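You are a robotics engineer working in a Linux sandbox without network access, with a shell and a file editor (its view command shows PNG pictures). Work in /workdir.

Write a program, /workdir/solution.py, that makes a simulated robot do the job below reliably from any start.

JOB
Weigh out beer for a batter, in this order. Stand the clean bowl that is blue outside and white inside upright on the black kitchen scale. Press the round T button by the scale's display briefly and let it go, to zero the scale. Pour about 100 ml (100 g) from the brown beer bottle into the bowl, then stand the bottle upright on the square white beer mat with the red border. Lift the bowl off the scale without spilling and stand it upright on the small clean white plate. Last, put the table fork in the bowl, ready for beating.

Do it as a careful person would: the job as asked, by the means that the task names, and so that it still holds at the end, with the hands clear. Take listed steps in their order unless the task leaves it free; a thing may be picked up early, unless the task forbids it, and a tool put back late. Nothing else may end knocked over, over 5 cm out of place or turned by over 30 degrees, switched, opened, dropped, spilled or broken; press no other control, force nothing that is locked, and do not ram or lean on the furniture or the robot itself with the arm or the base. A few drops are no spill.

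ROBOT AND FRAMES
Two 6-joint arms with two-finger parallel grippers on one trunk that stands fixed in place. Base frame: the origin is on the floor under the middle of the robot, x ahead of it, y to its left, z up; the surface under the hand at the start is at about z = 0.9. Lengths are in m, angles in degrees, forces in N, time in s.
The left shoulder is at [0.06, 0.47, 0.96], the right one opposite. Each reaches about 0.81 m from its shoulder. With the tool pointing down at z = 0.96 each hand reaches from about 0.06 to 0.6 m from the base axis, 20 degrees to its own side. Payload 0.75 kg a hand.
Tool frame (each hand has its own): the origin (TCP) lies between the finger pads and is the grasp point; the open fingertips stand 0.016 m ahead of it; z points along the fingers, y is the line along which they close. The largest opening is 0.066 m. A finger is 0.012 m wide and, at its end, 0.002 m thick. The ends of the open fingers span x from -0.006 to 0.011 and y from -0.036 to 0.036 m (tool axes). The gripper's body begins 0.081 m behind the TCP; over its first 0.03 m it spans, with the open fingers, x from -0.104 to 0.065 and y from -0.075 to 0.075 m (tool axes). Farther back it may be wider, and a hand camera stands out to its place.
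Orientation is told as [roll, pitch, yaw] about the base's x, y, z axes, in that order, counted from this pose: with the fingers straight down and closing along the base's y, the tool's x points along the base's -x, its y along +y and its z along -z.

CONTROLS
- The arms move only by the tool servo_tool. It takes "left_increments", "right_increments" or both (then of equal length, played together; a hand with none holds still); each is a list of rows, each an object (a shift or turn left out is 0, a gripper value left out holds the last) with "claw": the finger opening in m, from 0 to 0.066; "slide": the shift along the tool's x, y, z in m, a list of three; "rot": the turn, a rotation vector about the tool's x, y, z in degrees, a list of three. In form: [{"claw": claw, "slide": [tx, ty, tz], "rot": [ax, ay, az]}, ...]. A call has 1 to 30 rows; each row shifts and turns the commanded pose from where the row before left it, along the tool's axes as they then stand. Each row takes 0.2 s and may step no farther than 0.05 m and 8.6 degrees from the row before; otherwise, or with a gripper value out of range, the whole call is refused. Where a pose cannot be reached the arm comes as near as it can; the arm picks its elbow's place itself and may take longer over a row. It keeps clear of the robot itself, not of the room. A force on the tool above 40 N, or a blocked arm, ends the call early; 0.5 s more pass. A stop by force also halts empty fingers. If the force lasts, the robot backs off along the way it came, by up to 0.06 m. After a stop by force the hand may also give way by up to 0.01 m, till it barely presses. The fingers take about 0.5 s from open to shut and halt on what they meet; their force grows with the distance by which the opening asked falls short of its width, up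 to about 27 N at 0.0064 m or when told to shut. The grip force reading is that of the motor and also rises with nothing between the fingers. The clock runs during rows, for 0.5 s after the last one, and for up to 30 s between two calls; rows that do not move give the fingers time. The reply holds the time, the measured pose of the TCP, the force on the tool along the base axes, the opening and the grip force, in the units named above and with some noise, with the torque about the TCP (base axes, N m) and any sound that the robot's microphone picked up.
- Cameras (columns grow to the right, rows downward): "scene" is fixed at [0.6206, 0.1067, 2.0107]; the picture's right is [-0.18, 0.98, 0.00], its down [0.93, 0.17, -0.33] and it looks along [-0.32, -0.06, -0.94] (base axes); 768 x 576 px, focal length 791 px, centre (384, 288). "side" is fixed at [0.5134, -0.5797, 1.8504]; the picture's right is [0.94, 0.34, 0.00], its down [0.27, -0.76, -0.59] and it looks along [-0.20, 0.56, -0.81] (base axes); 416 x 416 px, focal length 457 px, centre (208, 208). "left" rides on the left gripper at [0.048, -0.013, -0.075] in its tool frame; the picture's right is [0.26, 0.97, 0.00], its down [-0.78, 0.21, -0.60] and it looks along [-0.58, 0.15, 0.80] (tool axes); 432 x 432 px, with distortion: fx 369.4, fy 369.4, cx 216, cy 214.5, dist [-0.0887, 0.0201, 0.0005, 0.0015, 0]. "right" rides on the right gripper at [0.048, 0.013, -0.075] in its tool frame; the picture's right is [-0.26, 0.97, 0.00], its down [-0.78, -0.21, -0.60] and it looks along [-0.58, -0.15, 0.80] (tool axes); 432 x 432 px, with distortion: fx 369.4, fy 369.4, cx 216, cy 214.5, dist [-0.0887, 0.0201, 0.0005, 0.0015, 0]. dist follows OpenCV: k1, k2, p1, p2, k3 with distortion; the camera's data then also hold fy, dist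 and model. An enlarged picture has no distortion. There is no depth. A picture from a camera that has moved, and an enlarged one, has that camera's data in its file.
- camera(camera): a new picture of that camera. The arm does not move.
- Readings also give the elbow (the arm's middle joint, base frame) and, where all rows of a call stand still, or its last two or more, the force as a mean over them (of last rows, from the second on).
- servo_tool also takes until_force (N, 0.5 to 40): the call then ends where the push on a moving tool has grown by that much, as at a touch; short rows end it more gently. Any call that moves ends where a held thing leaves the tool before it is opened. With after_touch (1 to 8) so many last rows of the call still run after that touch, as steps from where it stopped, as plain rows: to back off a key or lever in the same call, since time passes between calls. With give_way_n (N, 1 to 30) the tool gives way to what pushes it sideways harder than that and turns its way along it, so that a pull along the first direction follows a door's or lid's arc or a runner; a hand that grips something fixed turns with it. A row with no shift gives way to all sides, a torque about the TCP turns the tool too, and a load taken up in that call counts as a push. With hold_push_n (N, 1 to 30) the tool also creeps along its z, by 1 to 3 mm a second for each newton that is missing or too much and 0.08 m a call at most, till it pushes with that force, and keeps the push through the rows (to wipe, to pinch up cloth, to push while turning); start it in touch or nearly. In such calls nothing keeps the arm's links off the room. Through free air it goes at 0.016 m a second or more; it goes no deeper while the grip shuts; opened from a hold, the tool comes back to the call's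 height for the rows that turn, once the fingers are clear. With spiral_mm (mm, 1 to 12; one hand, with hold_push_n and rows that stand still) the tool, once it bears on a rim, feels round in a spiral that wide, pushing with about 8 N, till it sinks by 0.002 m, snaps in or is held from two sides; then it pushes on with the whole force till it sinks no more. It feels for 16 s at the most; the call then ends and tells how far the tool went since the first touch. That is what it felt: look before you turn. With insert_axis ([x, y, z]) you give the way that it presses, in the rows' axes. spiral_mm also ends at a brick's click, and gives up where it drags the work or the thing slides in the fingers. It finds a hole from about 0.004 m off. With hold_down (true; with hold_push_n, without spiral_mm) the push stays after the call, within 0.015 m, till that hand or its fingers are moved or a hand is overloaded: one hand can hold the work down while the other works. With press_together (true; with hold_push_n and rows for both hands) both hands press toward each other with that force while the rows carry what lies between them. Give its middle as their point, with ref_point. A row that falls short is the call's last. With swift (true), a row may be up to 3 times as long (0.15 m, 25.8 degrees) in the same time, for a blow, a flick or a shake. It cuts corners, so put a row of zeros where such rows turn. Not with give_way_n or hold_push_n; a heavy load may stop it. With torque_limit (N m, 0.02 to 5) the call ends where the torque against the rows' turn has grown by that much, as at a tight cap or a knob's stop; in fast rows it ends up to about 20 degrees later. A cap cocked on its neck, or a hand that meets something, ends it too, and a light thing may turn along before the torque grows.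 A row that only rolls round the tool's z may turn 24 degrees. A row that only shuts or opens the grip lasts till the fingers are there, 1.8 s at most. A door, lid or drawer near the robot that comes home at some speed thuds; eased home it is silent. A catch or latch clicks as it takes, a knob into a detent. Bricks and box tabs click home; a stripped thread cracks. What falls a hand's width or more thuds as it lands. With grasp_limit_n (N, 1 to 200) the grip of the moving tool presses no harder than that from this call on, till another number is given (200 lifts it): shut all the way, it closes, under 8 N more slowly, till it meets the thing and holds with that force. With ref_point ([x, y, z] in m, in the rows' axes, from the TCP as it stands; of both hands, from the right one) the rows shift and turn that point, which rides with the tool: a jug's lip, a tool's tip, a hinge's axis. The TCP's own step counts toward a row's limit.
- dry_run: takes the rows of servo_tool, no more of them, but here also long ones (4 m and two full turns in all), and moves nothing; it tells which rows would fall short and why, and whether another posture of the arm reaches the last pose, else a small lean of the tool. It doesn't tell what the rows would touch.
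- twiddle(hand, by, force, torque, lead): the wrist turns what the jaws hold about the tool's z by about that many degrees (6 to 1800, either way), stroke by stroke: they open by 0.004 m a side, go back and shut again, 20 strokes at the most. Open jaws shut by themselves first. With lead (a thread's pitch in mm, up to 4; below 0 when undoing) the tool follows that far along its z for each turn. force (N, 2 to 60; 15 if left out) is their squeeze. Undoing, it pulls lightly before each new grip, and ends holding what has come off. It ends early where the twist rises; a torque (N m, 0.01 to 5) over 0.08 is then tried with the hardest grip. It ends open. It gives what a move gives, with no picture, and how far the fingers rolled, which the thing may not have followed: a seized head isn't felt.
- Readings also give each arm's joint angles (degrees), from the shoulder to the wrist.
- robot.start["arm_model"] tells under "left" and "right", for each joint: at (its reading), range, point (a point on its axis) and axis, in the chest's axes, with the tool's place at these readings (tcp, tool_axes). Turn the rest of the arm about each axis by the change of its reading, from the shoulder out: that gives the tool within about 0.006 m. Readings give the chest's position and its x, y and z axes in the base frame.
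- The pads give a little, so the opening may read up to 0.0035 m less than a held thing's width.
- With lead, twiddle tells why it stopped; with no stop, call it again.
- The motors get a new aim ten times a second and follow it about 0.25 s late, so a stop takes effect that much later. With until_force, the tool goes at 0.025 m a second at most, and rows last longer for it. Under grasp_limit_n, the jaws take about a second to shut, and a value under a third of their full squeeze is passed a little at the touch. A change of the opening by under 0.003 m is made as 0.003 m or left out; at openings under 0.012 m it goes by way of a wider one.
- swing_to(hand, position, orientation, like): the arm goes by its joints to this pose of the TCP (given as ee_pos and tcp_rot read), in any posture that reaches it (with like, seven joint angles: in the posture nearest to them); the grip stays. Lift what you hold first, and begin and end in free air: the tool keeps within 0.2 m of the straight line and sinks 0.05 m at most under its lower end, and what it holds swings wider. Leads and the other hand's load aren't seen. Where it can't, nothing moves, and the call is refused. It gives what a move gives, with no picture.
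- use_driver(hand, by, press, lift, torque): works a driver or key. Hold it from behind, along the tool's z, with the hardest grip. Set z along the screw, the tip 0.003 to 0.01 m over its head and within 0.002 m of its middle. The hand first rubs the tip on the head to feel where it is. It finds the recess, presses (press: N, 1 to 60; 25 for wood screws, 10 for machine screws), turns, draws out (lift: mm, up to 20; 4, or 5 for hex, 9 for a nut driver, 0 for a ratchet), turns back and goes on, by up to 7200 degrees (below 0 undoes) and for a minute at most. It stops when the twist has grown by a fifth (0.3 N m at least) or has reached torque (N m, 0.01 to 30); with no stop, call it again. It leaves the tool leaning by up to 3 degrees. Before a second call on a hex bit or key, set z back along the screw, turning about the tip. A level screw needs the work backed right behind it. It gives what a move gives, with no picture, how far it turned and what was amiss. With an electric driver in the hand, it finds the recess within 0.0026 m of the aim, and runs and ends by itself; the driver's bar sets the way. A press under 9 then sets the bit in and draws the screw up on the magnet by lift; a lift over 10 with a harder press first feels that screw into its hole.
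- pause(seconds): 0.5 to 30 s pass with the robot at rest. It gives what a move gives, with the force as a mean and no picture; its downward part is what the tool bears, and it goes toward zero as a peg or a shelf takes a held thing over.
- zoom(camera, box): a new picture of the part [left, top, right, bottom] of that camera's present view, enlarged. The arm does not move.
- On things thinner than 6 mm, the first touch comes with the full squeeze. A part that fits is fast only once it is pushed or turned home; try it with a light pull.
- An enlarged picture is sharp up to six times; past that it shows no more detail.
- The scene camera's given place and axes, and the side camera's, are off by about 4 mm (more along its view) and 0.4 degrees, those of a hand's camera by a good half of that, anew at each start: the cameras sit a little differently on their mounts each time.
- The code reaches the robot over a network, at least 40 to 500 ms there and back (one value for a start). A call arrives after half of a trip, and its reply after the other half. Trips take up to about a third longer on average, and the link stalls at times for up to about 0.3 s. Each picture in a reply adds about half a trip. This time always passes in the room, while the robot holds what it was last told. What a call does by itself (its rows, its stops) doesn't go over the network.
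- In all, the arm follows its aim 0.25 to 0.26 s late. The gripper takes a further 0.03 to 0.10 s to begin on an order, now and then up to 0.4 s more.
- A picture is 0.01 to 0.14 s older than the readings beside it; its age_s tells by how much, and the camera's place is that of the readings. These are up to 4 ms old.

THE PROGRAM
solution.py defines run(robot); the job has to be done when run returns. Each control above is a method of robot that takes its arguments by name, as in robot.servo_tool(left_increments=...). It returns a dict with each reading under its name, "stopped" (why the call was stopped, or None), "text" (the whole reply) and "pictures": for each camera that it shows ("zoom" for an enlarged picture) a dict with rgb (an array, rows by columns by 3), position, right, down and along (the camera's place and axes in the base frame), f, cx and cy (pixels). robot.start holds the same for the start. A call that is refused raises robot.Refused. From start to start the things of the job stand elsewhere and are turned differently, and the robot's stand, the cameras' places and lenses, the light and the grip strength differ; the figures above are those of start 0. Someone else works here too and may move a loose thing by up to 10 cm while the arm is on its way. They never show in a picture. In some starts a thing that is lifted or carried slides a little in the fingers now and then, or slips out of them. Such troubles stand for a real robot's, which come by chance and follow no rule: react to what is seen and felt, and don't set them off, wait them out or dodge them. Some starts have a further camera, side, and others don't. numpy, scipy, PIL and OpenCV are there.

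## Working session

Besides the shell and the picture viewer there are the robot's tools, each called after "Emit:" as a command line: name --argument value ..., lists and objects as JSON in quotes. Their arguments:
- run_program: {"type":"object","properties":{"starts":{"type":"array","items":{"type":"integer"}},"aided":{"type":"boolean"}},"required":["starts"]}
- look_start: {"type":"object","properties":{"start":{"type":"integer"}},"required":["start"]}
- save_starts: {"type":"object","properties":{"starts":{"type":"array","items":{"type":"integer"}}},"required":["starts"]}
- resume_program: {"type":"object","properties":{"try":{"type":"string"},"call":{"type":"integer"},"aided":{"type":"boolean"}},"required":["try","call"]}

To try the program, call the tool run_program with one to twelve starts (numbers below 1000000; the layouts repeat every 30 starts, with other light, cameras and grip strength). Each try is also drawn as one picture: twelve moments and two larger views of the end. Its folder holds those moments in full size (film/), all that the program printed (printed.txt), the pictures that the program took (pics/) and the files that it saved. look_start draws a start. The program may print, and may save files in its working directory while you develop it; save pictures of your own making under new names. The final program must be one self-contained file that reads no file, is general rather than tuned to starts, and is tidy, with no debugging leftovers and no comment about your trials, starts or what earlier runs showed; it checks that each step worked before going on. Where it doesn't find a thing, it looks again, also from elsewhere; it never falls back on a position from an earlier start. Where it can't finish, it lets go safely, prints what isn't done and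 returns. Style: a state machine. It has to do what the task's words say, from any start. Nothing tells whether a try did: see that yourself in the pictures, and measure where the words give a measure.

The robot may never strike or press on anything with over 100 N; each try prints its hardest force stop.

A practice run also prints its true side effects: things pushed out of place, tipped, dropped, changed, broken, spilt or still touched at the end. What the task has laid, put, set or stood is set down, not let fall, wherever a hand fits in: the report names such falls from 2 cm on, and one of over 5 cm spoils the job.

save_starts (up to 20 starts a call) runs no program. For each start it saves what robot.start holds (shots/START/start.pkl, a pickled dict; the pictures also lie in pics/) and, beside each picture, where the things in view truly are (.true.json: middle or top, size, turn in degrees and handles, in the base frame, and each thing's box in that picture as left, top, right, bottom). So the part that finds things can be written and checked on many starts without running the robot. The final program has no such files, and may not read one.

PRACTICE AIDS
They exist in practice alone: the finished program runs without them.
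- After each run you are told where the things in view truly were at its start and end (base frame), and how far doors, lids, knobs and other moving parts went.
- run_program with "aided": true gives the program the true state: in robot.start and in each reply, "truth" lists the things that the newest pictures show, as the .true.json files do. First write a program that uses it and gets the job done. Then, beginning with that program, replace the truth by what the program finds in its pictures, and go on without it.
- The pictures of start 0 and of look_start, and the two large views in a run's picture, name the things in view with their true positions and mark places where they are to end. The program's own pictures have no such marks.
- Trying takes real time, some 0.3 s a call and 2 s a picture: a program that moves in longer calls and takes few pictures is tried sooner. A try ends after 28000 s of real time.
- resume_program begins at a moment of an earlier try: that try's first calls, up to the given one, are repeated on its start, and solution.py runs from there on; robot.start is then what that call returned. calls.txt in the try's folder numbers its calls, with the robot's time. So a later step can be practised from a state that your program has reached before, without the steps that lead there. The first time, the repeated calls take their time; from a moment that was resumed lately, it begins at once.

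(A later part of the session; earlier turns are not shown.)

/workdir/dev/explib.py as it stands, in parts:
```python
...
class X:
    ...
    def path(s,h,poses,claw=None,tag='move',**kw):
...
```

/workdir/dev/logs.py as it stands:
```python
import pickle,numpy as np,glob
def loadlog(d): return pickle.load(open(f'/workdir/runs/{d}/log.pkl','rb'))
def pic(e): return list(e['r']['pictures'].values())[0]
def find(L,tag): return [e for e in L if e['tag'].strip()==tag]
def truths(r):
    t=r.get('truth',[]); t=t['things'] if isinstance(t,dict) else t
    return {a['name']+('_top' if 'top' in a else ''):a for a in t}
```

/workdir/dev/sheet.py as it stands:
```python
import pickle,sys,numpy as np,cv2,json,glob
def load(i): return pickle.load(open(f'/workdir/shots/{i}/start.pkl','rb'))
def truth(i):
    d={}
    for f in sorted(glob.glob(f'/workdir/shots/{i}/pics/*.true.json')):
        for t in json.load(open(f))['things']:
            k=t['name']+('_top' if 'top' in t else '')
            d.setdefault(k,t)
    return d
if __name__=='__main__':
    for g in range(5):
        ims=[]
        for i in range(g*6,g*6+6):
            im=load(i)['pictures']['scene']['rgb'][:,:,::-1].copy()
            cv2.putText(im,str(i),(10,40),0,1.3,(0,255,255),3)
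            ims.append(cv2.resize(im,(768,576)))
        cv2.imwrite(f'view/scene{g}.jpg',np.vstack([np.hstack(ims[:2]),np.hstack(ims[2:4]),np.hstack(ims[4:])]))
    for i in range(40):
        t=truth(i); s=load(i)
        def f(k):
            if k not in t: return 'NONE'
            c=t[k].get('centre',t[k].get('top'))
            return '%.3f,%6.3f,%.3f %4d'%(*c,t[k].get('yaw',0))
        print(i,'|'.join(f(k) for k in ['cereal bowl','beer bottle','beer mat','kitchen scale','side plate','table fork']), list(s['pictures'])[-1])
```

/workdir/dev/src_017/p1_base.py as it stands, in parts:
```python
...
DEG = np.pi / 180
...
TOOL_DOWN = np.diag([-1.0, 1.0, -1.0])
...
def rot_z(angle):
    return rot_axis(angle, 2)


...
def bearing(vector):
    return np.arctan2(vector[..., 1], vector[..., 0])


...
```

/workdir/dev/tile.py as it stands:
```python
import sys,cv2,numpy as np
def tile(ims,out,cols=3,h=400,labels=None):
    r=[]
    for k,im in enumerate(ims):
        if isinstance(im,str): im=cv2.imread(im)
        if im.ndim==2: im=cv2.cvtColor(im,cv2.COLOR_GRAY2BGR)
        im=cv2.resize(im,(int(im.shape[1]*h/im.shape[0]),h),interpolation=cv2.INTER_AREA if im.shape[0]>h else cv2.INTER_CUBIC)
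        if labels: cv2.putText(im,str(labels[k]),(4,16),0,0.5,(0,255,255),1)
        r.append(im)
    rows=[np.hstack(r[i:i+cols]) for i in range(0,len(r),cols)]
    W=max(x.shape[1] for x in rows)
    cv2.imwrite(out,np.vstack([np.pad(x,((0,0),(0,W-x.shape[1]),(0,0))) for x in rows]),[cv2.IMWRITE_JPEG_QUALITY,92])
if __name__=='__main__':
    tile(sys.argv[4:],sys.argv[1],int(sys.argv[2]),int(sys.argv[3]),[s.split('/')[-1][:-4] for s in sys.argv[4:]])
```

```bash
cd /workdir/dev; export OMP_NUM_THREADS=1 OPENBLAS_NUM_THREADS=1; cat > t59.py <<'EOF'
"""bottle set-down: true bottle minus true mat (mm), and estimate errors, in the hand's frame (forward, left)"""
from lib import *
import os
from scipy.spatial.transform import Rotation as R
for run in sorted(sum([glob.glob(f'/workdir/runs/{p}*') for p in sys.argv[1:]],[])):
    run=os.path.basename(run)
    try: L=loadlog(run)
    except Exception: continue
    out=[]; M=None; B=None
    for i,e in enumerate(L[:-1]):
        x=L[i+1]['extra']; T=truths(e['r']); M=T.get('beer mat',M); B=T.get('beer bottle')
        if not e['extra'] or 'bottle_to_mat' not in e['extra']['stack'] or not B: continue
        st=e['extra']['stack']; h=x['things']['bottle'][2] or (h if out else 'left')
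        if e['tag'].startswith('servo') and h+'_increments' in e['kw'] and 'stand' in st:
            if not out:
                z=(R.from_euler('xyz',e['state'][h+'_tcp_rot'],degrees=True).as_matrix()@TOOL_DOWN)[:,2]; F=rot_z(bearing(z)).T
                out.append(f"{h[0]} {bearing(z)/DEG:.0f}")
            f=lambda v:'%.0f,%.0f'%tuple((F@v)[:2]*1000)
            eb,em=np.array(x['things']['bottle'][1]),np.array(x['things']['mat'][1])
            out.append(f"{st[-4][:2]} {f(np.array(B['centre'])-M['centre'])}({f(eb-em)})/{B['tilt']}")
    if out:
        x=L[-1]['extra']; 
        print(run[2:],' '.join(out),'| matErr',f(em-M['centre']))
EOF
python3 t59.py 015 016 | cut -c1-260
```

```text
5_start40 l 39 tr -0,-2(0,-1)/2 mo -2,-1(2,-1)/2 se -5,-3(-1,0)/1 mo -5,-3(0,0)/1 se -4,-3(1,0)/1 le -6,-3(0,0)/0 mo -6,-3(0,0)/0 | matErr -5,5
5_start41 l 40 tr -2,-1(-2,-0)/0 mo -8,0(-1,-1)/0 mo -8,-1(-1,-2)/0 se -8,-1(-1,-2)/0 le -8,-1(-1,-2)/0 mo -8,-1(-1,-2)/0 | matErr -2,1
5_start42 l -5 tr 0,0(-1,0)/1 mo 3,-2(-1,-1)/1 mo 4,-2(1,-1)/1 se 2,-3(-0,-1)/0 le 2,-3(1,-1)/0 mo 2,-3(1,-1)/0 | matErr 6,-3
5_start43 l 37 tr 4,-5(-2,-4)/2 mo 3,-5(-1,-3)/2 mo 2,-6(-1,-3)/1 se 2,-6(-2,-3)/1 le 3,-7(-1,-3)/0 mo 3,-7(-1,-3)/0 | matErr 3,-2
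5_start44 l 23 tr 2,-1(-0,-0)/2 mo 10,-2(0,-1)/2 mo 10,-5(1,-4)/1 se 10,-5(2,-4)/1 le 8,-5(1,-4)/0 mo 8,-5(1,-4)/0 | matErr -0,3
5_start45 l 14 tr -2,-1(-1,-2)/1 mo -11,-0(1,-2)/1 se -12,-1(-1,1)/1 mo -14,1(1,0)/1 se -14,1(1,0)/1 le -15,3(1,0)/1 mo -15,3(1,0)/1 tr 1,-1(2,0)/0 se 1,-2(2,-1)/1 mo 0,-3(2,-1)/0 mo -1,-2(3,-2)/0 se -1,-2(3,-2)/0 le -2,-1(3,-2)/1 mo -2,-1(3,-2)/1 | matErr -1,
5_start46 l 37 tr 2,-2(-0,-0)/0 mo 0,-3(-1,-1)/1 mo -1,-4(-0,-2)/0 se -1,-4(0,-2)/0 le -1,-4(-0,-2)/0 mo -1,-4(-0,-2)/0 | matErr 6,-6
5_start47 l 24 tr -1,-4(-2,-3)/2 mo -9,-1(-0,-2)/3 mo -10,-2(2,-2)/2 se -10,-2(2,-2)/2 le -6,-3(2,-2)/0 mo -6,-3(2,-2)/0 | matErr -1,-4
5_start48 l -2 tr 2,1(-0,-0)/2 mo 3,2(-0,-1)/1 mo 3,2(0,1)/1 se 3,2(0,1)/1 le 1,1(0,1)/0 mo 1,1(0,1)/0 | matErr -1,-3
5_start49 l 27 tr -1,-2(-2,-1)/0 mo -1,-2(-1,-1)/1 mo -4,-1(-1,-2)/1 se -4,-1(-1,-2)/1 le -4,-1(-1,-2)/1 mo -4,-1(-1,-2)/1 | matErr 2,-6
5_start50 l 29 tr -2,-2(0,-3)/2 mo 2,-2(0,-4)/2 se 1,-3(-0,0)/2 mo 1,-3(1,-1)/1 se 2,-2(2,-1)/1 le -0,-2(1,-1)/0 mo -0,-2(1,-1)/0 | matErr 4,-5
5_start51 l 35 tr 2,-4(-0,-3)/1 mo -1,-5(-1,-2)/1 mo -2,-6(-1,-3)/1 se -2,-6(-1,-3)/1 le 1,-6(-1,-3)/0 mo 1,-6(-1,-3)/0 | matErr 0,-3
6_start27 l 31 tr -0,-2(1,-2)/1 mo -7,-3(1,-3)/1 mo -7,-4(1,-2)/0 se -7,-4(1,-2)/0 le -7,-4(1,-2)/0 mo -7,-4(1,-2)/0 | matErr 0,-2
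6_start39 l 18 tr 1,-3(0,-2)/2 mo 1,-1(0,-2)/1 mo -0,-1(2,-2)/1 se -0,-1(2,-2)/1 le -3,-1(2,-2)/1 mo -3,-1(2,-2)/1 | matErr -3,-1
6_start42 l -5 tr 0,-1(-0,-2)/1 mo 3,2(2,-1)/2 se 2,1(-1,1)/2 mo 1,-1(0,-2)/1 se 1,-1(0,-2)/1 le -1,-0(0,-2)/0 mo -1,-0(0,-2)/0 | matErr 2,-1
6_start43 l 38 tr 2,-3(0,-2)/1 mo 3,-4(0,-3)/1 mo 3,-5(1,-3)/0 se 3,-5(1,-3)/0 le 2,-5(1,-3)/0 mo 2,-5(1,-3)/0 | matErr 3,-1
6_start45 l 10 tr 1,-0(1,-1)/1 mo -2,-1(0,-0)/1 se -2,-3(1,-0)/0 mo -4,-2(1,-1)/0 se -4,-2(0,-1)/1 le -5,-2(1,-1)/1 mo -5,-2(1,-1)/1 | matErr -2,1
6_start52 l 34 tr -1,-2(1,-2)/1 mo -9,5(2,-2)/1 se -11,4(-0,0)/2 mo -11,1(2,-3)/0 se -10,1(2,-4)/0 le -11,1(2,-3)/0 mo -11,1(2,-3)/0 | matErr 1,-2
6_start53 l 40 tr -1,-2(-1,-1)/0 mo 0,0(-1,-2)/1 se 1,-1(-0,1)/1 mo 2,-1(1,-0)/0 se 2,-1(1,-0)/1 le 1,-1(1,-0)/0 mo 1,-1(1,-0)/0 | matErr 2,-3
6_start54 l 33 tr -3,-1(1,-2)/2 mo -7,-2(1,-3)/3 se -8,-1(-0,1)/2 mo -7,-3(1,-2)/2 se -7,-4(1,-2)/2 le -10,-4(1,-2)/0 mo -10,-4(1,-2)/0 | matErr -5,2
6_start55 l 19 tr 2,-1(-1,-1)/1 mo 1,-3(-1,-1)/1 mo 1,-3(1,-2)/0 se 2,-4(1,-2)/0 le 2,-4(1,-2)/0 mo 2,-4(1,-2)/0 | matErr 3,0
6_start56 l 35 tr -0,-2(-2,-3)/1 mo 1,-2(-2,-2)/1 mo 1,-3(-2,-3)/1 se 1,-3(-2,-2)/1 le -0,-4(-2,-3)/0 mo -0,-4(-2,-3)/0 | matErr 5,-5
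6_start57 l 24 tr 1,-4(-0,-3)/1 mo 0,-4(0,-3)/1 mo 0,-7(2,-3)/0 se 0,-7(2,-3)/0 le 0,-7(2,-3)/0 mo 0,-7(2,-3)/0 | matErr 2,-2
6_start58 l 38 tr 2,-1(-1,0)/0 mo -8,-1(-1,-0)/1 se -7,-2(-0,0)/1 mo -6,-3(1,-1)/0 se -5,-2(2,-1)/0 le -5,-2(1,-1)/0 mo -5,-2(1,-1)/0 | matErr -2,0
```

```bash
cd /workdir/dev; export OMP_NUM_THREADS=1 OPENBLAS_NUM_THREADS=1; cat > t60.py <<'EOF'
from lib import *
for run in sys.argv[1:]:
    L=loadlog(run); print(run); M=None
    for i,e in enumerate(L[:-1]):
        x=L[i+1]['extra']; T=truths(e['r']); M=T.get('beer mat',M); B=T.get('beer bottle')
        if not e['extra'] or 'bottle_to_mat' not in e['extra']['stack'] or not B: continue
        rb,eb=np.array(x['things']['bottle'][0]),np.array(x['things']['bottle'][1]); em=np.array(x['things']['mat'][1])
        mid=eb+rb@(0,0,.104)
        print('  ',i,e['tag'][:12].ljust(12),'/'.join(e['extra']['stack'][-5:-3]).ljust(26),'midErr',np.round((mid-B['centre'])*1000),'foot-mid',np.round((eb-mid)[:2]*1000),'tilt',B['tilt'],'matErr',np.round((em-M['centre'])[:2]*1000))
        if 'let_go' in e['extra']['stack']: break
EOF
python3 t60.py 015_start45 016_start52 015_start44 016_start58
```

```text
015_start45
   157 zoom scene b <genexpr>/spots            midErr [ 2. -0. -1.] foot-mid [ 0. -1.] tilt 2 matErr [2. 1.]
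   158 servo_tool b watch/travel               midErr [ 2.  1. -1.] foot-mid [ 0. -1.] tilt 2 matErr [2. 1.]
   159 zoom scene b bottle_to_mat/measure_held midErr [ 2.  1. -1.] foot-mid [ 0. -1.] tilt 2 matErr [2. 1.]
   160 zoom side bo bottle_to_mat/measure_held midErr [ 1.  1. -1.] foot-mid [-2.  0.] tilt 2 matErr [2. 1.]
   161 camera left  bottle_to_mat/measure_held midErr [ 1.  1. -0.] foot-mid [-2.  0.] tilt 2 matErr [2. 1.]
   162 servo_tool b stand/travel               midErr [2. 2. 0.] foot-mid [ 1. -1.] tilt 1 matErr [2. 1.]
   163 camera right <genexpr>/spots            midErr [2. 2. 0.] foot-mid [ 1. -1.] tilt 1 matErr [ 0. -0.]
   164 zoom scene b stand/measure_held         midErr [1. 1. 5.] foot-mid [ 4. -1.] tilt 1 matErr [ 0. -0.]
   165 zoom side bo stand/measure_held         midErr [1. 1. 2.] foot-mid [ 3. -1.] tilt 1 matErr [ 0. -0.]
   166 camera left  stand/measure_held         midErr [4. 2. 2.] foot-mid [ 8. -0.] tilt 1 matErr [ 0. -0.]
   167 servo_tool b set_down/move              midErr [4. 2. 2.] foot-mid [ 9. -1.] tilt 1 matErr [ 0. -0.]
   168 servo_tool b set_down/settle            midErr [3. 2. 2.] foot-mid [7. 2.] tilt 1 matErr [ 0. -0.]
   169 servo_tool b set_down/move              midErr [4. 2. 2.] foot-mid [9. 2.] tilt 1 matErr [-2.  1.]
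   170 servo_tool b stand/set_down             midErr [4. 2. 2.] foot-mid [9. 2.] tilt 1 matErr [-2.  1.]
   171 servo_tool b set_down/let_go            midErr [14.  2.  0.] foot-mid [0. 0.] tilt 1 matErr [-2.  1.]
016_start52
   189 zoom scene b <genexpr>/spots            midErr [ 3. -3. -1.] foot-mid [ 0. -1.] tilt 1 matErr [ 6. -3.]
   190 servo_tool b watch/travel               midErr [ 3. -3. -1.] foot-mid [ 0. -1.] tilt 1 matErr [ 6. -3.]
   191 zoom scene b bottle_to_mat/measure_held midErr [ 3. -3. -3.] foot-mid [ 0. -1.] tilt 1 matErr [ 6. -3.]
   192 zoom side bo bottle_to_mat/measure_held midErr [ 3. -3. -1.] foot-mid [ 1. -1.] tilt 1 matErr [ 6. -3.]
   193 camera left  bottle_to_mat/measure_held midErr [ 4. -3. -0.] foot-mid [ 2. -1.] tilt 1 matErr [ 6. -3.]
   194 servo_tool b stand/travel               midErr [ 7. -1. -1.] foot-mid [ 1. -1.] tilt 1 matErr [ 6. -3.]
   195 camera right <genexpr>/spots            midErr [ 7. -1. -1.] foot-mid [ 1. -1.] tilt 1 matErr [ 2. -1.]
   196 zoom scene b stand/measure_held         midErr [ 7. -1.  5.] foot-mid [ 0. -1.] tilt 1 matErr [ 2. -1.]
   197 camera left  stand/measure_held         midErr [ 9. -0.  4.] foot-mid [5. 1.] tilt 1 matErr [ 2. -1.]
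   198 servo_tool b set_down/move              midErr [ 9. -1.  4.] foot-mid [5. 0.] tilt 1 matErr [ 2. -1.]
   199 servo_tool b set_down/settle            midErr [ 9. -0.  4.] foot-mid [3. 2.] tilt 2 matErr [ 2. -1.]
   200 servo_tool b set_down/move              midErr [10.  0.  4.] foot-mid [5. 2.] tilt 0 matErr [ 2. -1.]
   201 servo_tool b stand/set_down             midErr [ 9. -0.  4.] foot-mid [5. 2.] tilt 0 matErr [ 2. -1.]
   202 servo_tool b set_down/let_go            midErr [15.  3.  1.] foot-mid [0. 0.] tilt 0 matErr [ 2. -1.]
015_start44
   162 zoom scene b <genexpr>/spots            midErr [-2.  5. -0.] foot-mid [-0. -0.] tilt 1 matErr [-2.  4.]
   163 servo_tool b watch/travel               midErr [-2.  5.  1.] foot-mid [-0. -0.] tilt 1 matErr [-2.  4.]
   164 zoom scene b bottle_to_mat/measure_held midErr [-2.  5.  1.] foot-mid [-0. -0.] tilt 1 matErr [-2.  4.]
   165 camera left  bottle_to_mat/measure_held midErr [-1.  4.  1.] foot-mid [ 0. -1.] tilt 1 matErr [-2.  4.]
   166 servo_tool b stand/travel               midErr [-4.  4.  0.] foot-mid [-1. -1.] tilt 2 matErr [-2.  4.]
   167 camera right <genexpr>/spots            midErr [-4.  4.  0.] foot-mid [-1. -1.] tilt 2 matErr [-2.  3.]
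   168 zoom scene b stand/measure_held         midErr [-2.  5.  6.] foot-mid [-3. -2.] tilt 2 matErr [-2.  3.]
   169 camera right stand/measure_held         midErr [-5.  5.  1.] foot-mid [-9. -4.] tilt 2 matErr [-2.  3.]
   170 camera left  stand/measure_held         midErr [-5.  5.  1.] foot-mid [-8. -3.] tilt 2 matErr [-1.  3.]
   171 servo_tool b set_down/move              midErr [-4.  4.  1.] foot-mid [-7. -4.] tilt 2 matErr [-1.  3.]
   172 servo_tool b set_down/move              midErr [-4.  5. -0.] foot-mid [-6. -4.] tilt 1 matErr [-1.  3.]
   173 servo_tool b stand/set_down             midErr [-4.  5.  0.] foot-mid [-6. -4.] tilt 1 matErr [-1.  3.]
   174 servo_tool b set_down/let_go            midErr [-8.  2.  1.] foot-mid [0. 0.] tilt 0 matErr [-1.  3.]
016_start58
   155 zoom scene b <genexpr>/spots            midErr [-1.  2. -1.] foot-mid [-0. -1.] tilt 0 matErr [-0.  0.]
   156 servo_tool b watch/travel               midErr [-1.  2. -0.] foot-mid [-0. -1.] tilt 0 matErr [-0.  0.]
   157 zoom scene b bottle_to_mat/measure_held midErr [-1.  2.  1.] foot-mid [-0. -1.] tilt 0 matErr [-0.  0.]
   158 zoom side bo bottle_to_mat/measure_held midErr [-1.  2. -0.] foot-mid [-1. -1.] tilt 0 matErr [-0.  0.]
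   159 camera left  bottle_to_mat/measure_held midErr [-1.  2. -1.] foot-mid [-1. -1.] tilt 0 matErr [-0.  0.]
   160 servo_tool b stand/travel               midErr [-3.  1. -2.] foot-mid [-0. -1.] tilt 0 matErr [-0.  0.]
   161 camera right <genexpr>/spots            midErr [-3.  1. -2.] foot-mid [-0. -1.] tilt 0 matErr [-1. -1.]
   162 zoom scene b stand/measure_held         midErr [-3.  1. -4.] foot-mid [-1. -2.] tilt 0 matErr [-1. -1.]
   163 camera left  stand/measure_held         midErr [-2.  2. -1.] foot-mid [4. 2.] tilt 0 matErr [-2. -1.]
   164 servo_tool b set_down/move              midErr [-1.  2. -1.] foot-mid [5. 2.] tilt 1 matErr [-2. -1.]
   165 servo_tool b set_down/settle            midErr [-2.  2. -1.] foot-mid [4. 4.] tilt 1 matErr [-2. -1.]
   166 servo_tool b set_down/move              midErr [-2.  2. -1.] foot-mid [5. 3.] tilt 0 matErr [-2. -1.]
   167 servo_tool b stand/set_down             midErr [-2.  1. -1.] foot-mid [5. 3.] tilt 0 matErr [-2. -1.]
   168 servo_tool b set_down/let_go            midErr [3. 4. 1.] foot-mid [0. 0.] tilt 0 matErr [-2. -1.]
```

```bash
cd /workdir/runs/017_start3605; awk '$2>315 && $2<385' calls.txt | paste -sd' ' | fold -w 200; ls pics | grep png | tail -24 | paste -sd' '; ls film; cat /workdir/dev/tile.py
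```

```text
196 317.1 s servo_tool 197 317.5 s zoom 198 318.3 s zoom 199 326.0 s servo_tool 200 328.5 s servo_tool 201 328.9 s zoom 202 329.8 s zoom 203 337.7 s servo_tool 204 338.9 s servo_tool 205 339.4 s camer
a 206 341.5 s servo_tool 207 341.9 s camera 208 344.3 s servo_tool 209 346.1 s servo_tool 210 347.4 s servo_tool 211 348.7 s servo_tool 212 350.4 s servo_tool 213 352.7 s servo_tool 214 353.1 s zoom 2
15 353.8 s zoom 216 354.4 s zoom 217 355.0 s zoom 218 355.7 s zoom 219 363.0 s servo_tool 220 364.3 s servo_tool 221 364.6 s zoom 222 365.3 s zoom 223 365.9 s zoom 224 366.6 s zoom 225 367.3 s zoom 22
6 367.9 s zoom 227 368.8 s zoom 228 375.4 s servo_tool 229 375.7 s camera 230 378.2 s servo_tool 231 378.6 s camera 232 381.2 s servo_tool 233 383.1 s servo_tool 234 384.3 s servo_tool
239_right.png 241_right.png 248_zoom.png 249_zoom.png 250_zoom.png 251_zoom.png 252_zoom.png 256_zoom.png 257_zoom.png 258_zoom.png 259_zoom.png 260_zoom.png 261_zoom.png 262_zoom.png 265_right.png 267_right.png 272_zoom.png 274_zoom.png 282_zoom.png 283_zoom.png 284_zoom.png 285_zoom.png 286_zoom.png 287_zoom.png
00_0s.png
01_18s.png
02_39s.png
03_67s.png
04_89s.png
05_117s.png
06_139s.png
07_183s.png
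08_217s.png
09_280s.png
10_338s.png
11_410s.png
import sys,cv2,numpy as np
def tile(ims,out,cols=3,h=400,labels=None):
    r=[]
    for k,im in enumerate(ims):
        if isinstance(im,str): im=cv2.imread(im)
        if im.ndim==2: im=cv2.cvtColor(im,cv2.COLOR_GRAY2BGR)
        im=cv2.resize(im,(int(im.shape[1]*h/im.shape[0]),h),interpolation=cv2.INTER_AREA if im.shape[0]>h else cv2.INTER_CUBIC)
        if labels: cv2.putText(im,str(labels[k]),(4,16),0,0.5,(0,255,255),1)
        r.append(im)
    rows=[np.hstack(r[i:i+cols]) for i in range(0,len(r),cols)]
    W=max(x.shape[1] for x in rows)
    cv2.imwrite(out,np.vstack([np.pad(x,((0,0),(0,W-x.shape[1]),(0,0))) for x in rows]),[cv2.IMWRITE_JPEG_QUALITY,92])
if __name__=='__main__':
    tile(sys.argv[4:],sys.argv[1],int(sys.argv[2]),int(sys.argv[3]),[s.split('/')[-1][:-4] for s in sys.argv[4:]])
```

```bash
cd /workdir; md5sum solution.py dev/final_017.py; wc -l src/*; ls runs | tail -15
```

```text
cc54262b822a0da318e3ffb52438b0bb  solution.py
cc54262b822a0da318e3ffb52438b0bb  dev/final_017.py
   189 src/p1_base.py
   191 src/p2_arm.py
   250 src/p3_things.py
   315 src/p4_world.py
    45 src/p5_display.py
    61 src/p5b_fork.py
   144 src/p6_eyes.py
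   333 src/p7_plan.py
   249 src/p8_moves.py
   362 src/p9_job.py
  2139 total
016_start56
016_start57
016_start58
017_start1201
017_start1802
017_start2403
017_start3004
017_start3605
017_start4206
017_start4807
017_start5408
017_start600
017_start6010
017_start6611
017_start7214
```

```bash
cd /workdir; cat src/p8_moves.py
```

```text
# ---------------------------------------------------------------- handling

class Hands:
    """Both arms at work: going places, watching, taking things up and setting them down."""

    def __init__(self, link, world, eyes, planner):
        self.link, self.world, self.eyes, self.planner = link, world, eyes, planner
        self.arms = list(world.arms.values())
        self.parked = {world.other(arm).name: planner.balls(arm, self.rest(arm), OPEN) for arm in self.arms}

    def rest(self, arm):
        """Out to the side, where the arm hides nothing."""
        place = at_height(arm.shoulder + (0.14, 0.25 * arm.side, 0), COUNTER + 0.3)
        return arm.inverse(rot_z(60 * DEG * arm.side) @ TOOL_DOWN, place)

    def check(self, arm, why=None):
        """Stop the step if a move was cut short or the load is gone."""
        load = self.world.load_of(arm)
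        if load and not load.is_held(arm.width()):
            raise Trouble(f"the {load.name} is no longer in the hand")
        if why:
            raise Trouble(f"the {arm.name} arm stopped: {why}")

    def travel(self, arm, goals, claw=None):
        """Go to the first of these postures to which there is a clear way. Returns its number."""
        load = self.world.load_of(arm)
        if arm.lost_aim and not load:
            arm.swing(arm.joints())
        searches = (self.planner.route, 8), (self.planner.detour, 1)
        for margin, (find_way, count) in product((0.024, 0.014, 0.0), searches):
            for number, goal in enumerate(goals[:count]):
                path = find_way(arm, arm.wanted(), goal, margin)
                if path is not None:
                    self.check(arm, arm.follow(path, claw=claw, trim=arm.trim * bool(load)))
                    return number
        raise Trouble(f"no clear way for the {arm.name} arm")

    def park(self, arm):
        if np.abs(arm.wanted() - self.rest(arm)).max() > 10 * DEG:
            self.travel(arm, [self.rest(arm)], OPEN)

    def watch(self, arm, point, distances, skip=0, **options):
        """Turn this hand's camera to a point."""
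        postures = self.planner.viewpoints(arm, self.eyes.mounts[arm.name], point, distances, **options)
        self.travel(arm, postures[skip::3], OPEN)

    def stand_by(self, arm, point, way, grip, load):
        """Let the free arm watch a point from beside the way of the working arm, or else keep out of that way."""
        helper = self.world.other(arm)
        if self.world.load_of(helper):
            return
        centres, radii = self.planner.balls(arm, way, OPEN, grip, load)
        centres = np.vstack([centres, centres + (HOVER + 0.02) * UP])
        try:
            self.watch(helper, point, (0.3, 0.38, 0.48), avoid=swept(centres, radii + 0.015))
        except Trouble:
            self.park(helper)

    def take(self, arm, thing, grasp, look):
        """Close in on a thing, looking at it from each standoff; grip and lift it. grasp() gives the tool's pose."""
        def go(offset, **options):
            rot, pos = grasp()
            if norm(pos + rot @ offset - arm.goal()[1]) > 0.001:
                self.check(arm, arm.move(rot, pos + rot @ offset, **options))

        for standoff in thing.standoffs:
            go(standoff, pace=0.025)
            arm.settle(0.003)
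            rot, pos = grasp()
            if not look() or norm(grasp()[1] - pos) > 0.015 or norm(rot_log(grasp()[0] @ rot.T)) > 10 * DEG:
                raise Trouble(f"the {thing.name} is not where it was")
        go(-thing.run_in * UP, pace=0.025)
        arm.settle(0.0015)
        go(np.zeros(3), pace=0.012, claw=thing.opening)
        on_counter = (grasp()[1] + grasp()[0] @ FINGERTIP)[2] < COUNTER + 0.01
        arm.settle(0.002, 2, upward=0 if on_counter else 1)
        self.check(arm, arm.grip(0))
        thing.grasps += 1
        if not thing.is_held(arm.width()) or thing.felt_height(arm.width()) > thing.grip_height + 0.025:
            raise Trouble(f"the fingers missed the {thing.name}")
        rot, pos = grasp()
        across = unit(at_height(rot[:, 1], 0))
        self.world.attach(thing, arm, across * (across @ (arm.pose()[1] - pos)))
        self.lift(thing)

    def lift(self, thing):
        """Lift a gripped thing, drawn nearer first if it is too heavy so far out. Put it back if it comes badly."""
        arm = thing.holder
        step, rise = self.planner.draw_in(arm, thing), lift_from(thing.last_stand)
        if step.any():
            thing.last_stand = thing.last_stand + step
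            self.check(arm, arm.shift(step + 0.003 * UP, pace=0.012, burden=thing.mass))
        self.check(arm, arm.shift(rise, pace=0.012, burden=thing.mass))
        if arm.goal()[1][2] - arm.pose()[1][2] > 0.65 * rise[2]:
            self.planner.most_heft -= 0.06
            self.set_down(thing, thing.last_stand)
            raise Trouble(f"the {thing.name} is too heavy at that reach")
        arm.settle(0.004, 2)
        self.check(arm)
        if thing.has_edges and self.has_slid(thing):
            self.set_down(thing, thing.last_stand)
            raise Trouble(f"the {thing.name} has slid in the fingers")

    def held_height(self, thing):
        """How far above its foot a thing is held, by what is seen and what is felt."""
        return max(self.world.grip_height(thing), thing.felt_height(thing.holder.width()))

    def has_slid(self, thing):
        """Whether a held thing should be gripped anew; after two new grips, only if it is about to fall."""
        self.eyes.measure_held(thing)
        sunk = self.held_height(thing) - thing.grip_height
        slid = thing.has_tipped() or sunk > (0.012 if thing.regrips < 2 else 0.02)
        thing.regrips += slid
        return slid

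    def stand(self, thing, base=None):
        """Carry a held thing to its base, or back to where it stood, and set it down."""
        arm, world = thing.holder, self.world

        def seat():
            return world.place(base, base.seat) if base else thing.last_stand

        for _ in range(4):
            spot = seat()
            q, cost = self.planner.stand_options(arm, thing, world.in_hand(thing), spot)
            self.travel(arm, q[ranked(cost + distance_cost(q[:, 2], arm.wanted())), 2])
            if thing.has_tipped():
                return self.set_down(thing, spot)
            arm.settle(0.004, 2)
            if base and self.eyes.confirm(base) is False:
                raise Trouble(f"the {base.name} is not where it was")
            if norm(seat() - spot) < 0.012:
                self.eyes.measure_held(thing)
                return self.set_down(thing, seat())
        raise Trouble(f"the {base.name} does not stay in its place")

    def set_down(self, thing, seat):
        """Lower a held thing onto a seat just below it, let go and back off. A tipped one is eased upright."""
        arm, world = thing.holder, self.world
        rot = arm.goal()[0]
        pos = seat - rot @ world.in_hand(thing)[1]

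        def down():
            return at_height(pos, seat[2] + self.held_height(thing))

        if not thing.has_tipped() and arm.goal()[1][2] > down()[2] + 0.018:
            self.check(arm, arm.move(rot, down() + 0.018 * UP, pace=0.015))
            arm.settle(0.003, 2, upward=0.2)
            self.check(arm)
        while thing.has_tipped() and arm.goal()[1][2] > down()[2] + 0.01:
            self.check(arm, arm.shift(-0.008 * UP))
        self.check(arm, arm.move(rot, down() - 0.004 * UP, least=9, burden=0))
        landed = world.place(thing)
        arm.relax()
        self.let_go(arm, thing.opening)
        world.put(thing, at_height(landed, seat[2]))
        self.back_off(arm)

    def let_go(self, arm, opening):
        arm.grip(opening, rows=2)
        if arm.width() < opening - 0.006:
            arm.grip(opening, rows=4)

    def back_off(self, arm):
        self.check(arm, arm.shift(-BACK_OFF * arm.goal()[0][:, 2], pace=0.018))


# ---------------------------------------------------------------- pouring

TARGET_GRAMS = 100
MOST_TILT = 104


class Pourer:
    """Tilts the held bottle over the bowl, led by the scale's display, which the other hand's camera reads."""

    def __init__(self, hands, bottle, bowl, scale):
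        self.hands, self.link, self.world, self.eyes = hands, hands.link, hands.world, hands.eyes
        self.bottle, self.bowl, self.scale = bottle, bowl, scale
        self.arm = self.grip = self.rim = self.way = None
        self.grams, self.tilt = 0, 0.0
        self.begun = self.emptied = False

    def finished(self):
        return self.grams >= TARGET_GRAMS - 5 or self.emptied

    def present_rim(self):
        return self.world.place(self.bowl, self.bowl.height * UP)

    def poses(self, tilts):
        return self.hands.planner.pour_poses(self.arm, self.grip, self.rim, *self.way, np.array(tilts, float))

    def read(self, refit):
        return self.eyes.grams(self.world.other(self.arm).name, self.scale, refit)

    def tilt_through(self, tilts):
        self.tilt = tilts[-1]
        self.hands.check(self.arm, self.arm.follow(self.arm.inverse(*self.poses(tilts)), burden=self.bottle.mass))
        if self.tilt and self.bottle.felt_height(self.arm.width()):
            raise Trouble("the bottle has slid in the fingers")

    def watch_bowl(self):
        self.eyes.confirm(self.bowl)
        if norm(self.present_rim() - self.rim) > 0.015:
            raise Trouble("the bowl is not where it was")

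    def pour(self, way):
        """Pour up to the target, and bring the bottle upright again whatever happens."""
        self.arm, self.way, self.tilt = self.bottle.holder, way, 0.0
        self.grip, self.rim = self.world.in_hand(self.bottle), self.present_rim()
        rot, pos = self.poses([0])
        self.hands.check(self.arm, self.arm.move(rot[0], pos[0]))
        try:
            self.tilt_through(50 * eased(16))
            self.begun = True
            for _ in range(3):
                if not self.finished():
                    self.dose()
        finally:
            self.bottle.mass, self.bowl.mass = Bottle.mass - self.grams / 1000, Bowl.mass + self.grams / 1000
            if self.bottle.is_held(self.arm.width()):
                self.tilt_through(self.tilt * (1 - eased(4 + int(self.tilt / 4))))

    def dose(self):
        """Tilt on in steps that are sized by the display, and cut the stream off as it nears the target."""
        step, then, blind = 0.0, self.link.now() - 1, 0
        for count in range(80):
            shown = self.read(refit=False)
            if shown is None or not -6 < shown - self.grams < 120:
                blind += 1
                if blind > 1:
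                    raise Trouble("the display cannot be read")
                continue
            rate = max(shown - self.grams, 0) / (self.link.now() - then)
            self.grams, then, blind = max(shown, self.grams), self.link.now(), 0
            self.emptied = self.tilt >= MOST_TILT
            if shown + rate >= TARGET_GRAMS - 1 or self.emptied:
                break
            if shown == 0 and count % 4 == 2:
                self.watch_bowl()
            per_degree = np.interp(self.tilt, (60, 75, 82), (5, 13, 20))
            room = TARGET_GRAMS + 3 - shown - 2.2 * rate - 0.7 * step * per_degree * (shown > 0)
            step = np.clip(0.7 * room / per_degree, 0, np.interp(self.tilt, (68, 78), (3, 1.25)))
            self.tilt_through([self.tilt + step])
        self.tilt_through(self.tilt - np.array([5, 9, 10]))
        self.link.wait(1.5)
        self.grams = self.read(refit=True) or self.grams
```

```bash
cd /workdir; cat src/p9_job.py
```

```text
# ---------------------------------------------------------------- the job

MOST_TRIES = 6


class Job:
    """A state machine: each state does one step and checks it; the next state follows from what holds by then."""

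    def __init__(self, robot):
        self.link, self.world = Link(robot), World()
        self.world.arms.update({name: Arm(self.link, self.world, name) for name in ("left", "right")})
        self.eyes, self.planner = Eyes(self.link, self.world), Planner(self.world)
        self.hands = Hands(self.link, self.world, self.eyes, self.planner)
        self.bowl, self.scale, self.bottle = Bowl(), Scale(), Bottle()
        self.mat, self.plate, self.fork = Mat(), Plate(), Fork()
        self.pourer = Pourer(self.hands, self.bottle, self.bowl, self.scale)
        self.surveyed = self.calibrated = self.zeroed = self.poured = self.fork_in = self.inspected = False
        self.presses = 0

    def next_state(self):
        if not self.surveyed:
            return self.survey
        if not self.calibrated:
            return self.calibrate
        if not self.poured:
            if not self.stands(self.bowl, self.scale):
                return self.bowl_to_scale
            return self.pour if self.zeroed else self.zero_scale
        if not self.stands(self.bottle, self.mat):
            return self.bottle_to_mat
        if not self.stands(self.bowl, self.plate):
            return self.bowl_to_plate
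        if not self.fork_in:
            return self.fork_to_bowl
        return None if self.inspected else self.inspect

    def run(self):
        tries = {}
        while state := self.next_state():
            name = state.__name__.replace("_", " ")
            tries[name] = tries.get(name, 0) + 1
            if tries[name] > MOST_TRIES:
                self.give_up()
                break
            print(f"{self.link.now():6.1f} s  {name}")
            try:
                state()
            except (Trouble, self.link.robot.Refused) as trouble:
                print(f"{self.link.now():6.1f} s  trouble: {trouble}")
                self.attempt(self.recover)
        self.report()

    def attempt(self, action, *arguments):
        try:
            action(*arguments)
        except (Trouble, self.link.robot.Refused) as trouble:
            print(f"{self.link.now():6.1f} s  trouble: {trouble}")

    def stands(self, thing, base):
        if thing.holder or thing not in self.world.things or base not in self.world.things:
            return False
        return norm((self.world.place(thing) - self.world.place(base, base.seat))[:2]) < base.seat_margin

    def rim(self):
        return self.world.place(self.bowl, self.bowl.height * UP)

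    def require(self, *things):
        for thing in things:
            if not thing.holder and self.eyes.confirm(thing) is False:
                raise Trouble(f"the {thing.name} is not where it was")

    # ---- finding the things

    def survey(self):
        for arm in self.hands.arms:
            if not self.world.things:
                arm.swing(self.hands.rest(arm))
            elif not self.world.load_of(arm):
                self.hands.park(arm)
        wanted = [self.plate, self.scale, self.mat, self.bowl, self.bottle]
        for camera in self.eyes.fixed:
            missing = [thing for thing in wanted if thing not in self.world.things]
            whole = missing and self.eyes.take(camera)
            for thing in missing:
                self.eyes.scan(camera, thing, whole)
        for thing in wanted:
            if thing not in self.world.things:
                self.search_by_hand(thing)
        self.planner.back = max(self.world.place(self.scale)[0] + 0.125, self.world.place(self.bottle)[0] + 0.05)
        self.surveyed = True

    def search_by_hand(self, thing):
        for y in (0.15, -0.15, 0.38, -0.38):
            arm = self.world.arms["left" if y > 0 else "right"]
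            if not self.world.load_of(arm):
                self.hands.watch(arm, np.array([0.42, y, COUNTER]), (0.42, 0.48))
                view = self.eyes.take(arm.name)
                self.world.update(view)
                found = self.eyes.scan(arm.name, thing, view)
                self.hands.park(arm)
                if found:
                    return
        raise Trouble(f"the {thing.name} is nowhere to be seen")

    def calibrate(self):
        """Look at known things from several sides with each hand, to learn where the hands truly are."""
        world = self.world
        sights = world.place(self.scale, self.scale.display), world.place(self.plate), world.place(self.mat), self.rim()
        far_right, right, left, far_left = sorted(sights, key=lambda sight: sight[1])
        for name, points in (("right", (far_right, (far_right + right) / 2, right)),
                             ("left", (left, (left + far_left) / 2, (left + right) / 2))):
            arm, good = world.arms[name], 0
            self.hands.park(world.other(arm))
            for point, (yaw, lean) in zip(points, ((0, -0.1), (1.1, 0.3), (-1.1, -0.3))):
                self.hands.watch(arm, point, (0.33, 0.28, 0.38), wish=(yaw * arm.side, lean))
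                good += bool(world.update(self.eyes.take(name)))
            if good < 2:
                raise Trouble(f"the {name} hand's camera does not see the things")
        self.calibrated = True

    # ---- the steps

    def bowl_to_scale(self):
        if self.bottle.holder:
            self.hands.stand(self.bottle)
        self.zeroed = self.pourer.begun
        self.carry_bowl(self.scale)

    def bowl_to_plate(self):
        self.carry_bowl(self.plate)

    def carry_bowl(self, base):
        """Stand the bowl on a base or, if neither arm reaches both places, on the counter in between."""
        hands, world, bowl = self.hands, self.world, self.bowl
        relay = None
        if not bowl.holder:
            self.require(bowl, base)
            spot = world.place(base, base.seat)
            plan = self.planner.bowl_grasp(bowl, world.place(bowl), spot, hands.parked)
            if not plan:
                relay = self.planner.relay_spot(bowl, spot, hands.parked)
                plan = self.planner.bowl_grasp(bowl, world.place(bowl), relay, hands.parked)
            arm, (rot, pos), first, last = plan
            hands.park(world.other(arm))
            hands.travel(arm, [arm.inverse(rot, world.place(bowl) + pos + rot @ bowl.standoffs[0])], OPEN)
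            sight = world.place(base, base.display) if base is self.scale else spot
            hands.stand_by(arm, sight, np.linspace(first, last, 4), invert((rot, pos)), bowl)
            hands.take(arm, bowl, lambda: (rot, world.place(bowl) + pos),
                       lambda: self.eyes.spots(arm.name, bowl) or self.eyes.confirm(bowl))
        arm = bowl.holder
        if relay is None:
            hands.stand(bowl, base)
        else:
            bowl.last_stand = relay
            hands.stand(bowl)
        hands.park(arm)
        self.require(bowl, base)

    def read_scale(self, arm, avoid=None):
        """Bring this hand's camera to where it can read the display, and read it."""
        for skip in (0, 10, 40):
            display = self.world.place(self.scale, self.scale.display)
            self.hands.watch(arm, display, (0.22, 0.27, 0.33), skip, avoid=avoid)
            grams = self.eyes.grams(arm.name, self.scale)
            if grams is not None:
                return grams
        raise Trouble("the display cannot be read")

    def zero_scale(self):
        arm, rot, posture = self.planner.press_options(self.scale, self.hands.parked)
        if not self.world.load_of(self.world.other(arm)):
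            self.hands.park(self.world.other(arm))
        if self.read_scale(arm) < 100 and not self.presses:
            raise Trouble("the scale does not feel the bowl")
        self.hands.travel(arm, [posture])
        arm.settle()
        self.require(self.scale)
        press = self.world.place(self.scale, self.scale.button) - rot @ FINGERTIP
        depth = 0.01 + 0.004 * min(self.presses, 3)
        self.presses += 1
        self.hands.check(arm, arm.move(rot, press + 0.009 * UP, pace=0.02, claw=0))
        arm.settle(0.001, 4)
        heights = np.r_[np.linspace(0.004, -depth, 4), -depth, 0, 0.015, 0.035, 0.06, 0.08, 0.09]
        stroke = arm.inverse(np.tile(rot, (len(heights), 1, 1)), press + heights[:, None] * UP)
        self.hands.check(arm, arm.follow(stroke))
        if self.read_scale(arm) > 1:
            raise Trouble("the display does not show zero")
        self.zeroed = True
        self.hands.park(arm)

    def take_bottle(self, rim):
        world, bottle = self.world, self.bottle
        self.require(bottle)
        arm, (rot, pos), posture = self.planner.bottle_grasp(bottle, rim, world.place(self.mat, self.mat.seat),
                                                             self.hands.parked)
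        self.hands.park(self.world.other(arm))
        self.hands.travel(arm, [posture], OPEN)
        self.hands.take(arm, bottle, lambda: (rot, world.place(bottle) + pos),
                        lambda: self.eyes.spots(arm.name, bottle))

    def pour(self):
        hands, bottle, pourer = self.hands, self.bottle, self.pourer
        if not bottle.holder:
            self.require(self.bowl)
            self.take_bottle(self.rim())
        arm, rim = bottle.holder, self.rim()
        grip = self.world.in_hand(bottle)
        ways, postures, cost = self.planner.pour_options(arm, bottle, grip, rim, hands.parked[arm.name])
        order = ranked(cost + distance_cost(postures[:, 0], arm.wanted()))
        chosen = order[hands.travel(arm, postures[order, 0])]
        shown = self.read_scale(self.world.other(arm), swept(*self.planner.balls_now(arm, postures[chosen])))
        if shown > 3 and not pourer.begun:
            self.zeroed = False
            raise Trouble("the display does not show zero")
        pourer.grams = shown
        self.require(self.bowl)
        if hands.has_slid(bottle):
            hands.stand(bottle)
            raise Trouble("the bottle has slid in the fingers")
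        if not self.stands(self.bowl, self.scale) or norm(self.rim() - rim) > 0.01:
            raise Trouble("the bowl is not where it was")
        if not pourer.finished():
            pourer.pour(ways[chosen])
        self.poured = pourer.finished()

    def bottle_to_mat(self):
        hands, bottle = self.hands, self.bottle
        if not bottle.holder:
            self.take_bottle(None)
        arm = bottle.holder
        self.require(self.mat)
        spot, grip = self.world.place(self.mat, self.mat.seat), self.world.in_hand(bottle)
        postures, cost = self.planner.stand_options(arm, bottle, grip, spot, hands.parked[arm.name])
        cost = cost + distance_cost(postures[:, 2], arm.wanted())
        if not np.isfinite(cost.min()):
            hands.stand(bottle)
            return
        hands.stand_by(arm, spot, np.linspace(arm.wanted(), postures[cost.argmin(), 0], 4), grip, bottle)
        self.eyes.measure_held(bottle)
        hands.stand(bottle, self.mat)
        self.eyes.spots(arm.name, bottle)
        hands.park(arm)
        self.require(bottle, self.mat)

    def fork_to_bowl(self):
        hands, world, fork = self.hands, self.world, self.fork
        if not fork.holder:
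            for arm in hands.arms:
                hands.park(arm)
            if fork.grasps and norm((world.place(fork) - self.rim())[:2]) < 0.11 and self.fork_is_in():
                return
            self.find_fork()
            arm, grasp, posture = self.planner.fork_grasp(fork, self.bowl, hands.parked)
            hands.travel(arm, [posture], OPEN)
            hands.take(arm, fork, lambda: compose(world.pose(fork), grasp),
                       lambda: self.eyes.spots_fork(arm.name, fork))
        arm = fork.holder
        self.require(self.bowl)
        grip, foot = world.in_hand(fork), world.place(self.bowl)
        ways, q, cost = self.planner.lay_options(arm, fork, grip, self.bowl)
        order = ranked(cost + distance_cost(q[:, 2], arm.wanted()))
        way = ways[order[hands.travel(arm, q[order, 2])]]
        self.require(self.bowl)
        if norm(world.place(self.bowl) - foot) > 0.012:
            raise Trouble("the bowl is not where it was")
        rot, pos = compose(fork.lying_in_bowl(way), invert(grip))
        hands.check(arm, arm.move(rot, pos + world.place(self.bowl) + 0.012 * UP, pace=0.02))
        arm.settle(0.002)
        hands.check(arm, arm.move(rot, pos + world.place(self.bowl), least=3))
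        hands.let_go(arm, fork.opening)
        world.drop(fork)
        hands.back_off(arm)
        hands.park(arm)
        if not self.fork_is_in():
            raise Trouble("the fork is not to be seen in the bowl")

    def fork_is_in(self):
        self.require(self.bowl)
        self.fork_in = self.eyes.fork_is_in("scene", self.fork, self.bowl)
        if not self.fork_in:
            arm = self.world.arms["right"]
            self.hands.watch(arm, self.rim(), (0.3, 0.26, 0.35))
            self.fork_in = self.eyes.fork_is_in(arm.name, self.fork, self.bowl)
            self.hands.park(arm)
        return self.fork_in

    def find_fork(self):
        """Look along the counter, first round where the fork last was or round the bowl; then with the hands."""
        world, fork = self.world, self.fork
        first = world.place(fork if fork in world.things else self.bowl)[1]
        centres = sorted(grid([self.planner.back - 0.2], np.arange(-0.5, 0.51, 0.2), [COUNTER]),
                         key=lambda centre: abs(centre[1] - first))
        if any(self.eyes.scan_for_fork(camera, fork, centre) for camera in self.eyes.fixed for centre in centres):
            return
        for centre in centres:
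            arm = world.arms["left" if centre[1] > 0 else "right"]
            self.hands.park(world.other(arm))
            for wish in ((0, 0), (1.2, 0)):
                self.hands.watch(arm, centre, (0.27, 0.23, 0.31), wish=wish)
                if self.eyes.spots_fork(arm.name, fork, centre):
                    return
        raise Trouble("the fork is nowhere to be seen")

    def inspect(self):
        for arm in self.hands.arms:
            self.hands.park(arm)
        self.require(self.bowl, self.plate, self.bottle, self.mat)
        self.inspected = True

    # ---- when a step fails

    def recover(self):
        """Let go of what is not held well, get the free hands out of the way and look for everything anew."""
        world, hands = self.world, self.hands
        for arm in hands.arms:
            load = world.load_of(arm)
            if load and load.is_held(arm.width()):
                if arm.lost_aim:
                    self.attempt(hands.stand, load)
                continue
            if load:
                world.drop(load)
            hands.let_go(arm, OPEN)
            if arm.pose()[1][2] < COUNTER + 0.16:
                self.attempt(hands.back_off, arm)
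        for thing in list(world.things):
            if thing.has_edges and not thing.holder:
                self.eyes.confirm(thing)
        for arm in hands.arms:
            if not world.load_of(arm):
                hands.park(arm)
        for thing in list(world.things):
            if thing.has_edges and not thing.holder and self.eyes.confirm(thing) is False:
                world.things.remove(thing)
                self.surveyed = False

    def give_up(self):
        """Put back what is still held, or else set it down where it is, and get the hands clear."""
        world, hands = self.world, self.hands
        for arm in hands.arms:
            if load := world.load_of(arm):
                self.attempt(hands.stand, load)
            if load := world.load_of(arm):
                self.attempt(hands.set_down, load, world.spot_under(load))
        for arm in hands.arms:
            if not world.load_of(arm):
                self.attempt(hands.park, arm)

    def report(self):
        grams = self.pourer.grams
        steps = {"bowl on the scale and scale zeroed": self.zeroed,
                 f"about {TARGET_GRAMS} g of beer poured": abs(grams - TARGET_GRAMS) <= 10,
                 "bottle on the mat": self.stands(self.bottle, self.mat),
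                 "bowl on the plate": self.stands(self.bowl, self.plate),
                 "fork in the bowl": self.fork_in,
                 "last look": self.inspected}
        missing = "; ".join(step for step, done in steps.items() if not done)
        print(f"Not done: {missing}." if missing else "Done.", f"The scale showed {grams} g of beer.")


def run(robot):
    Job(robot).run()
```

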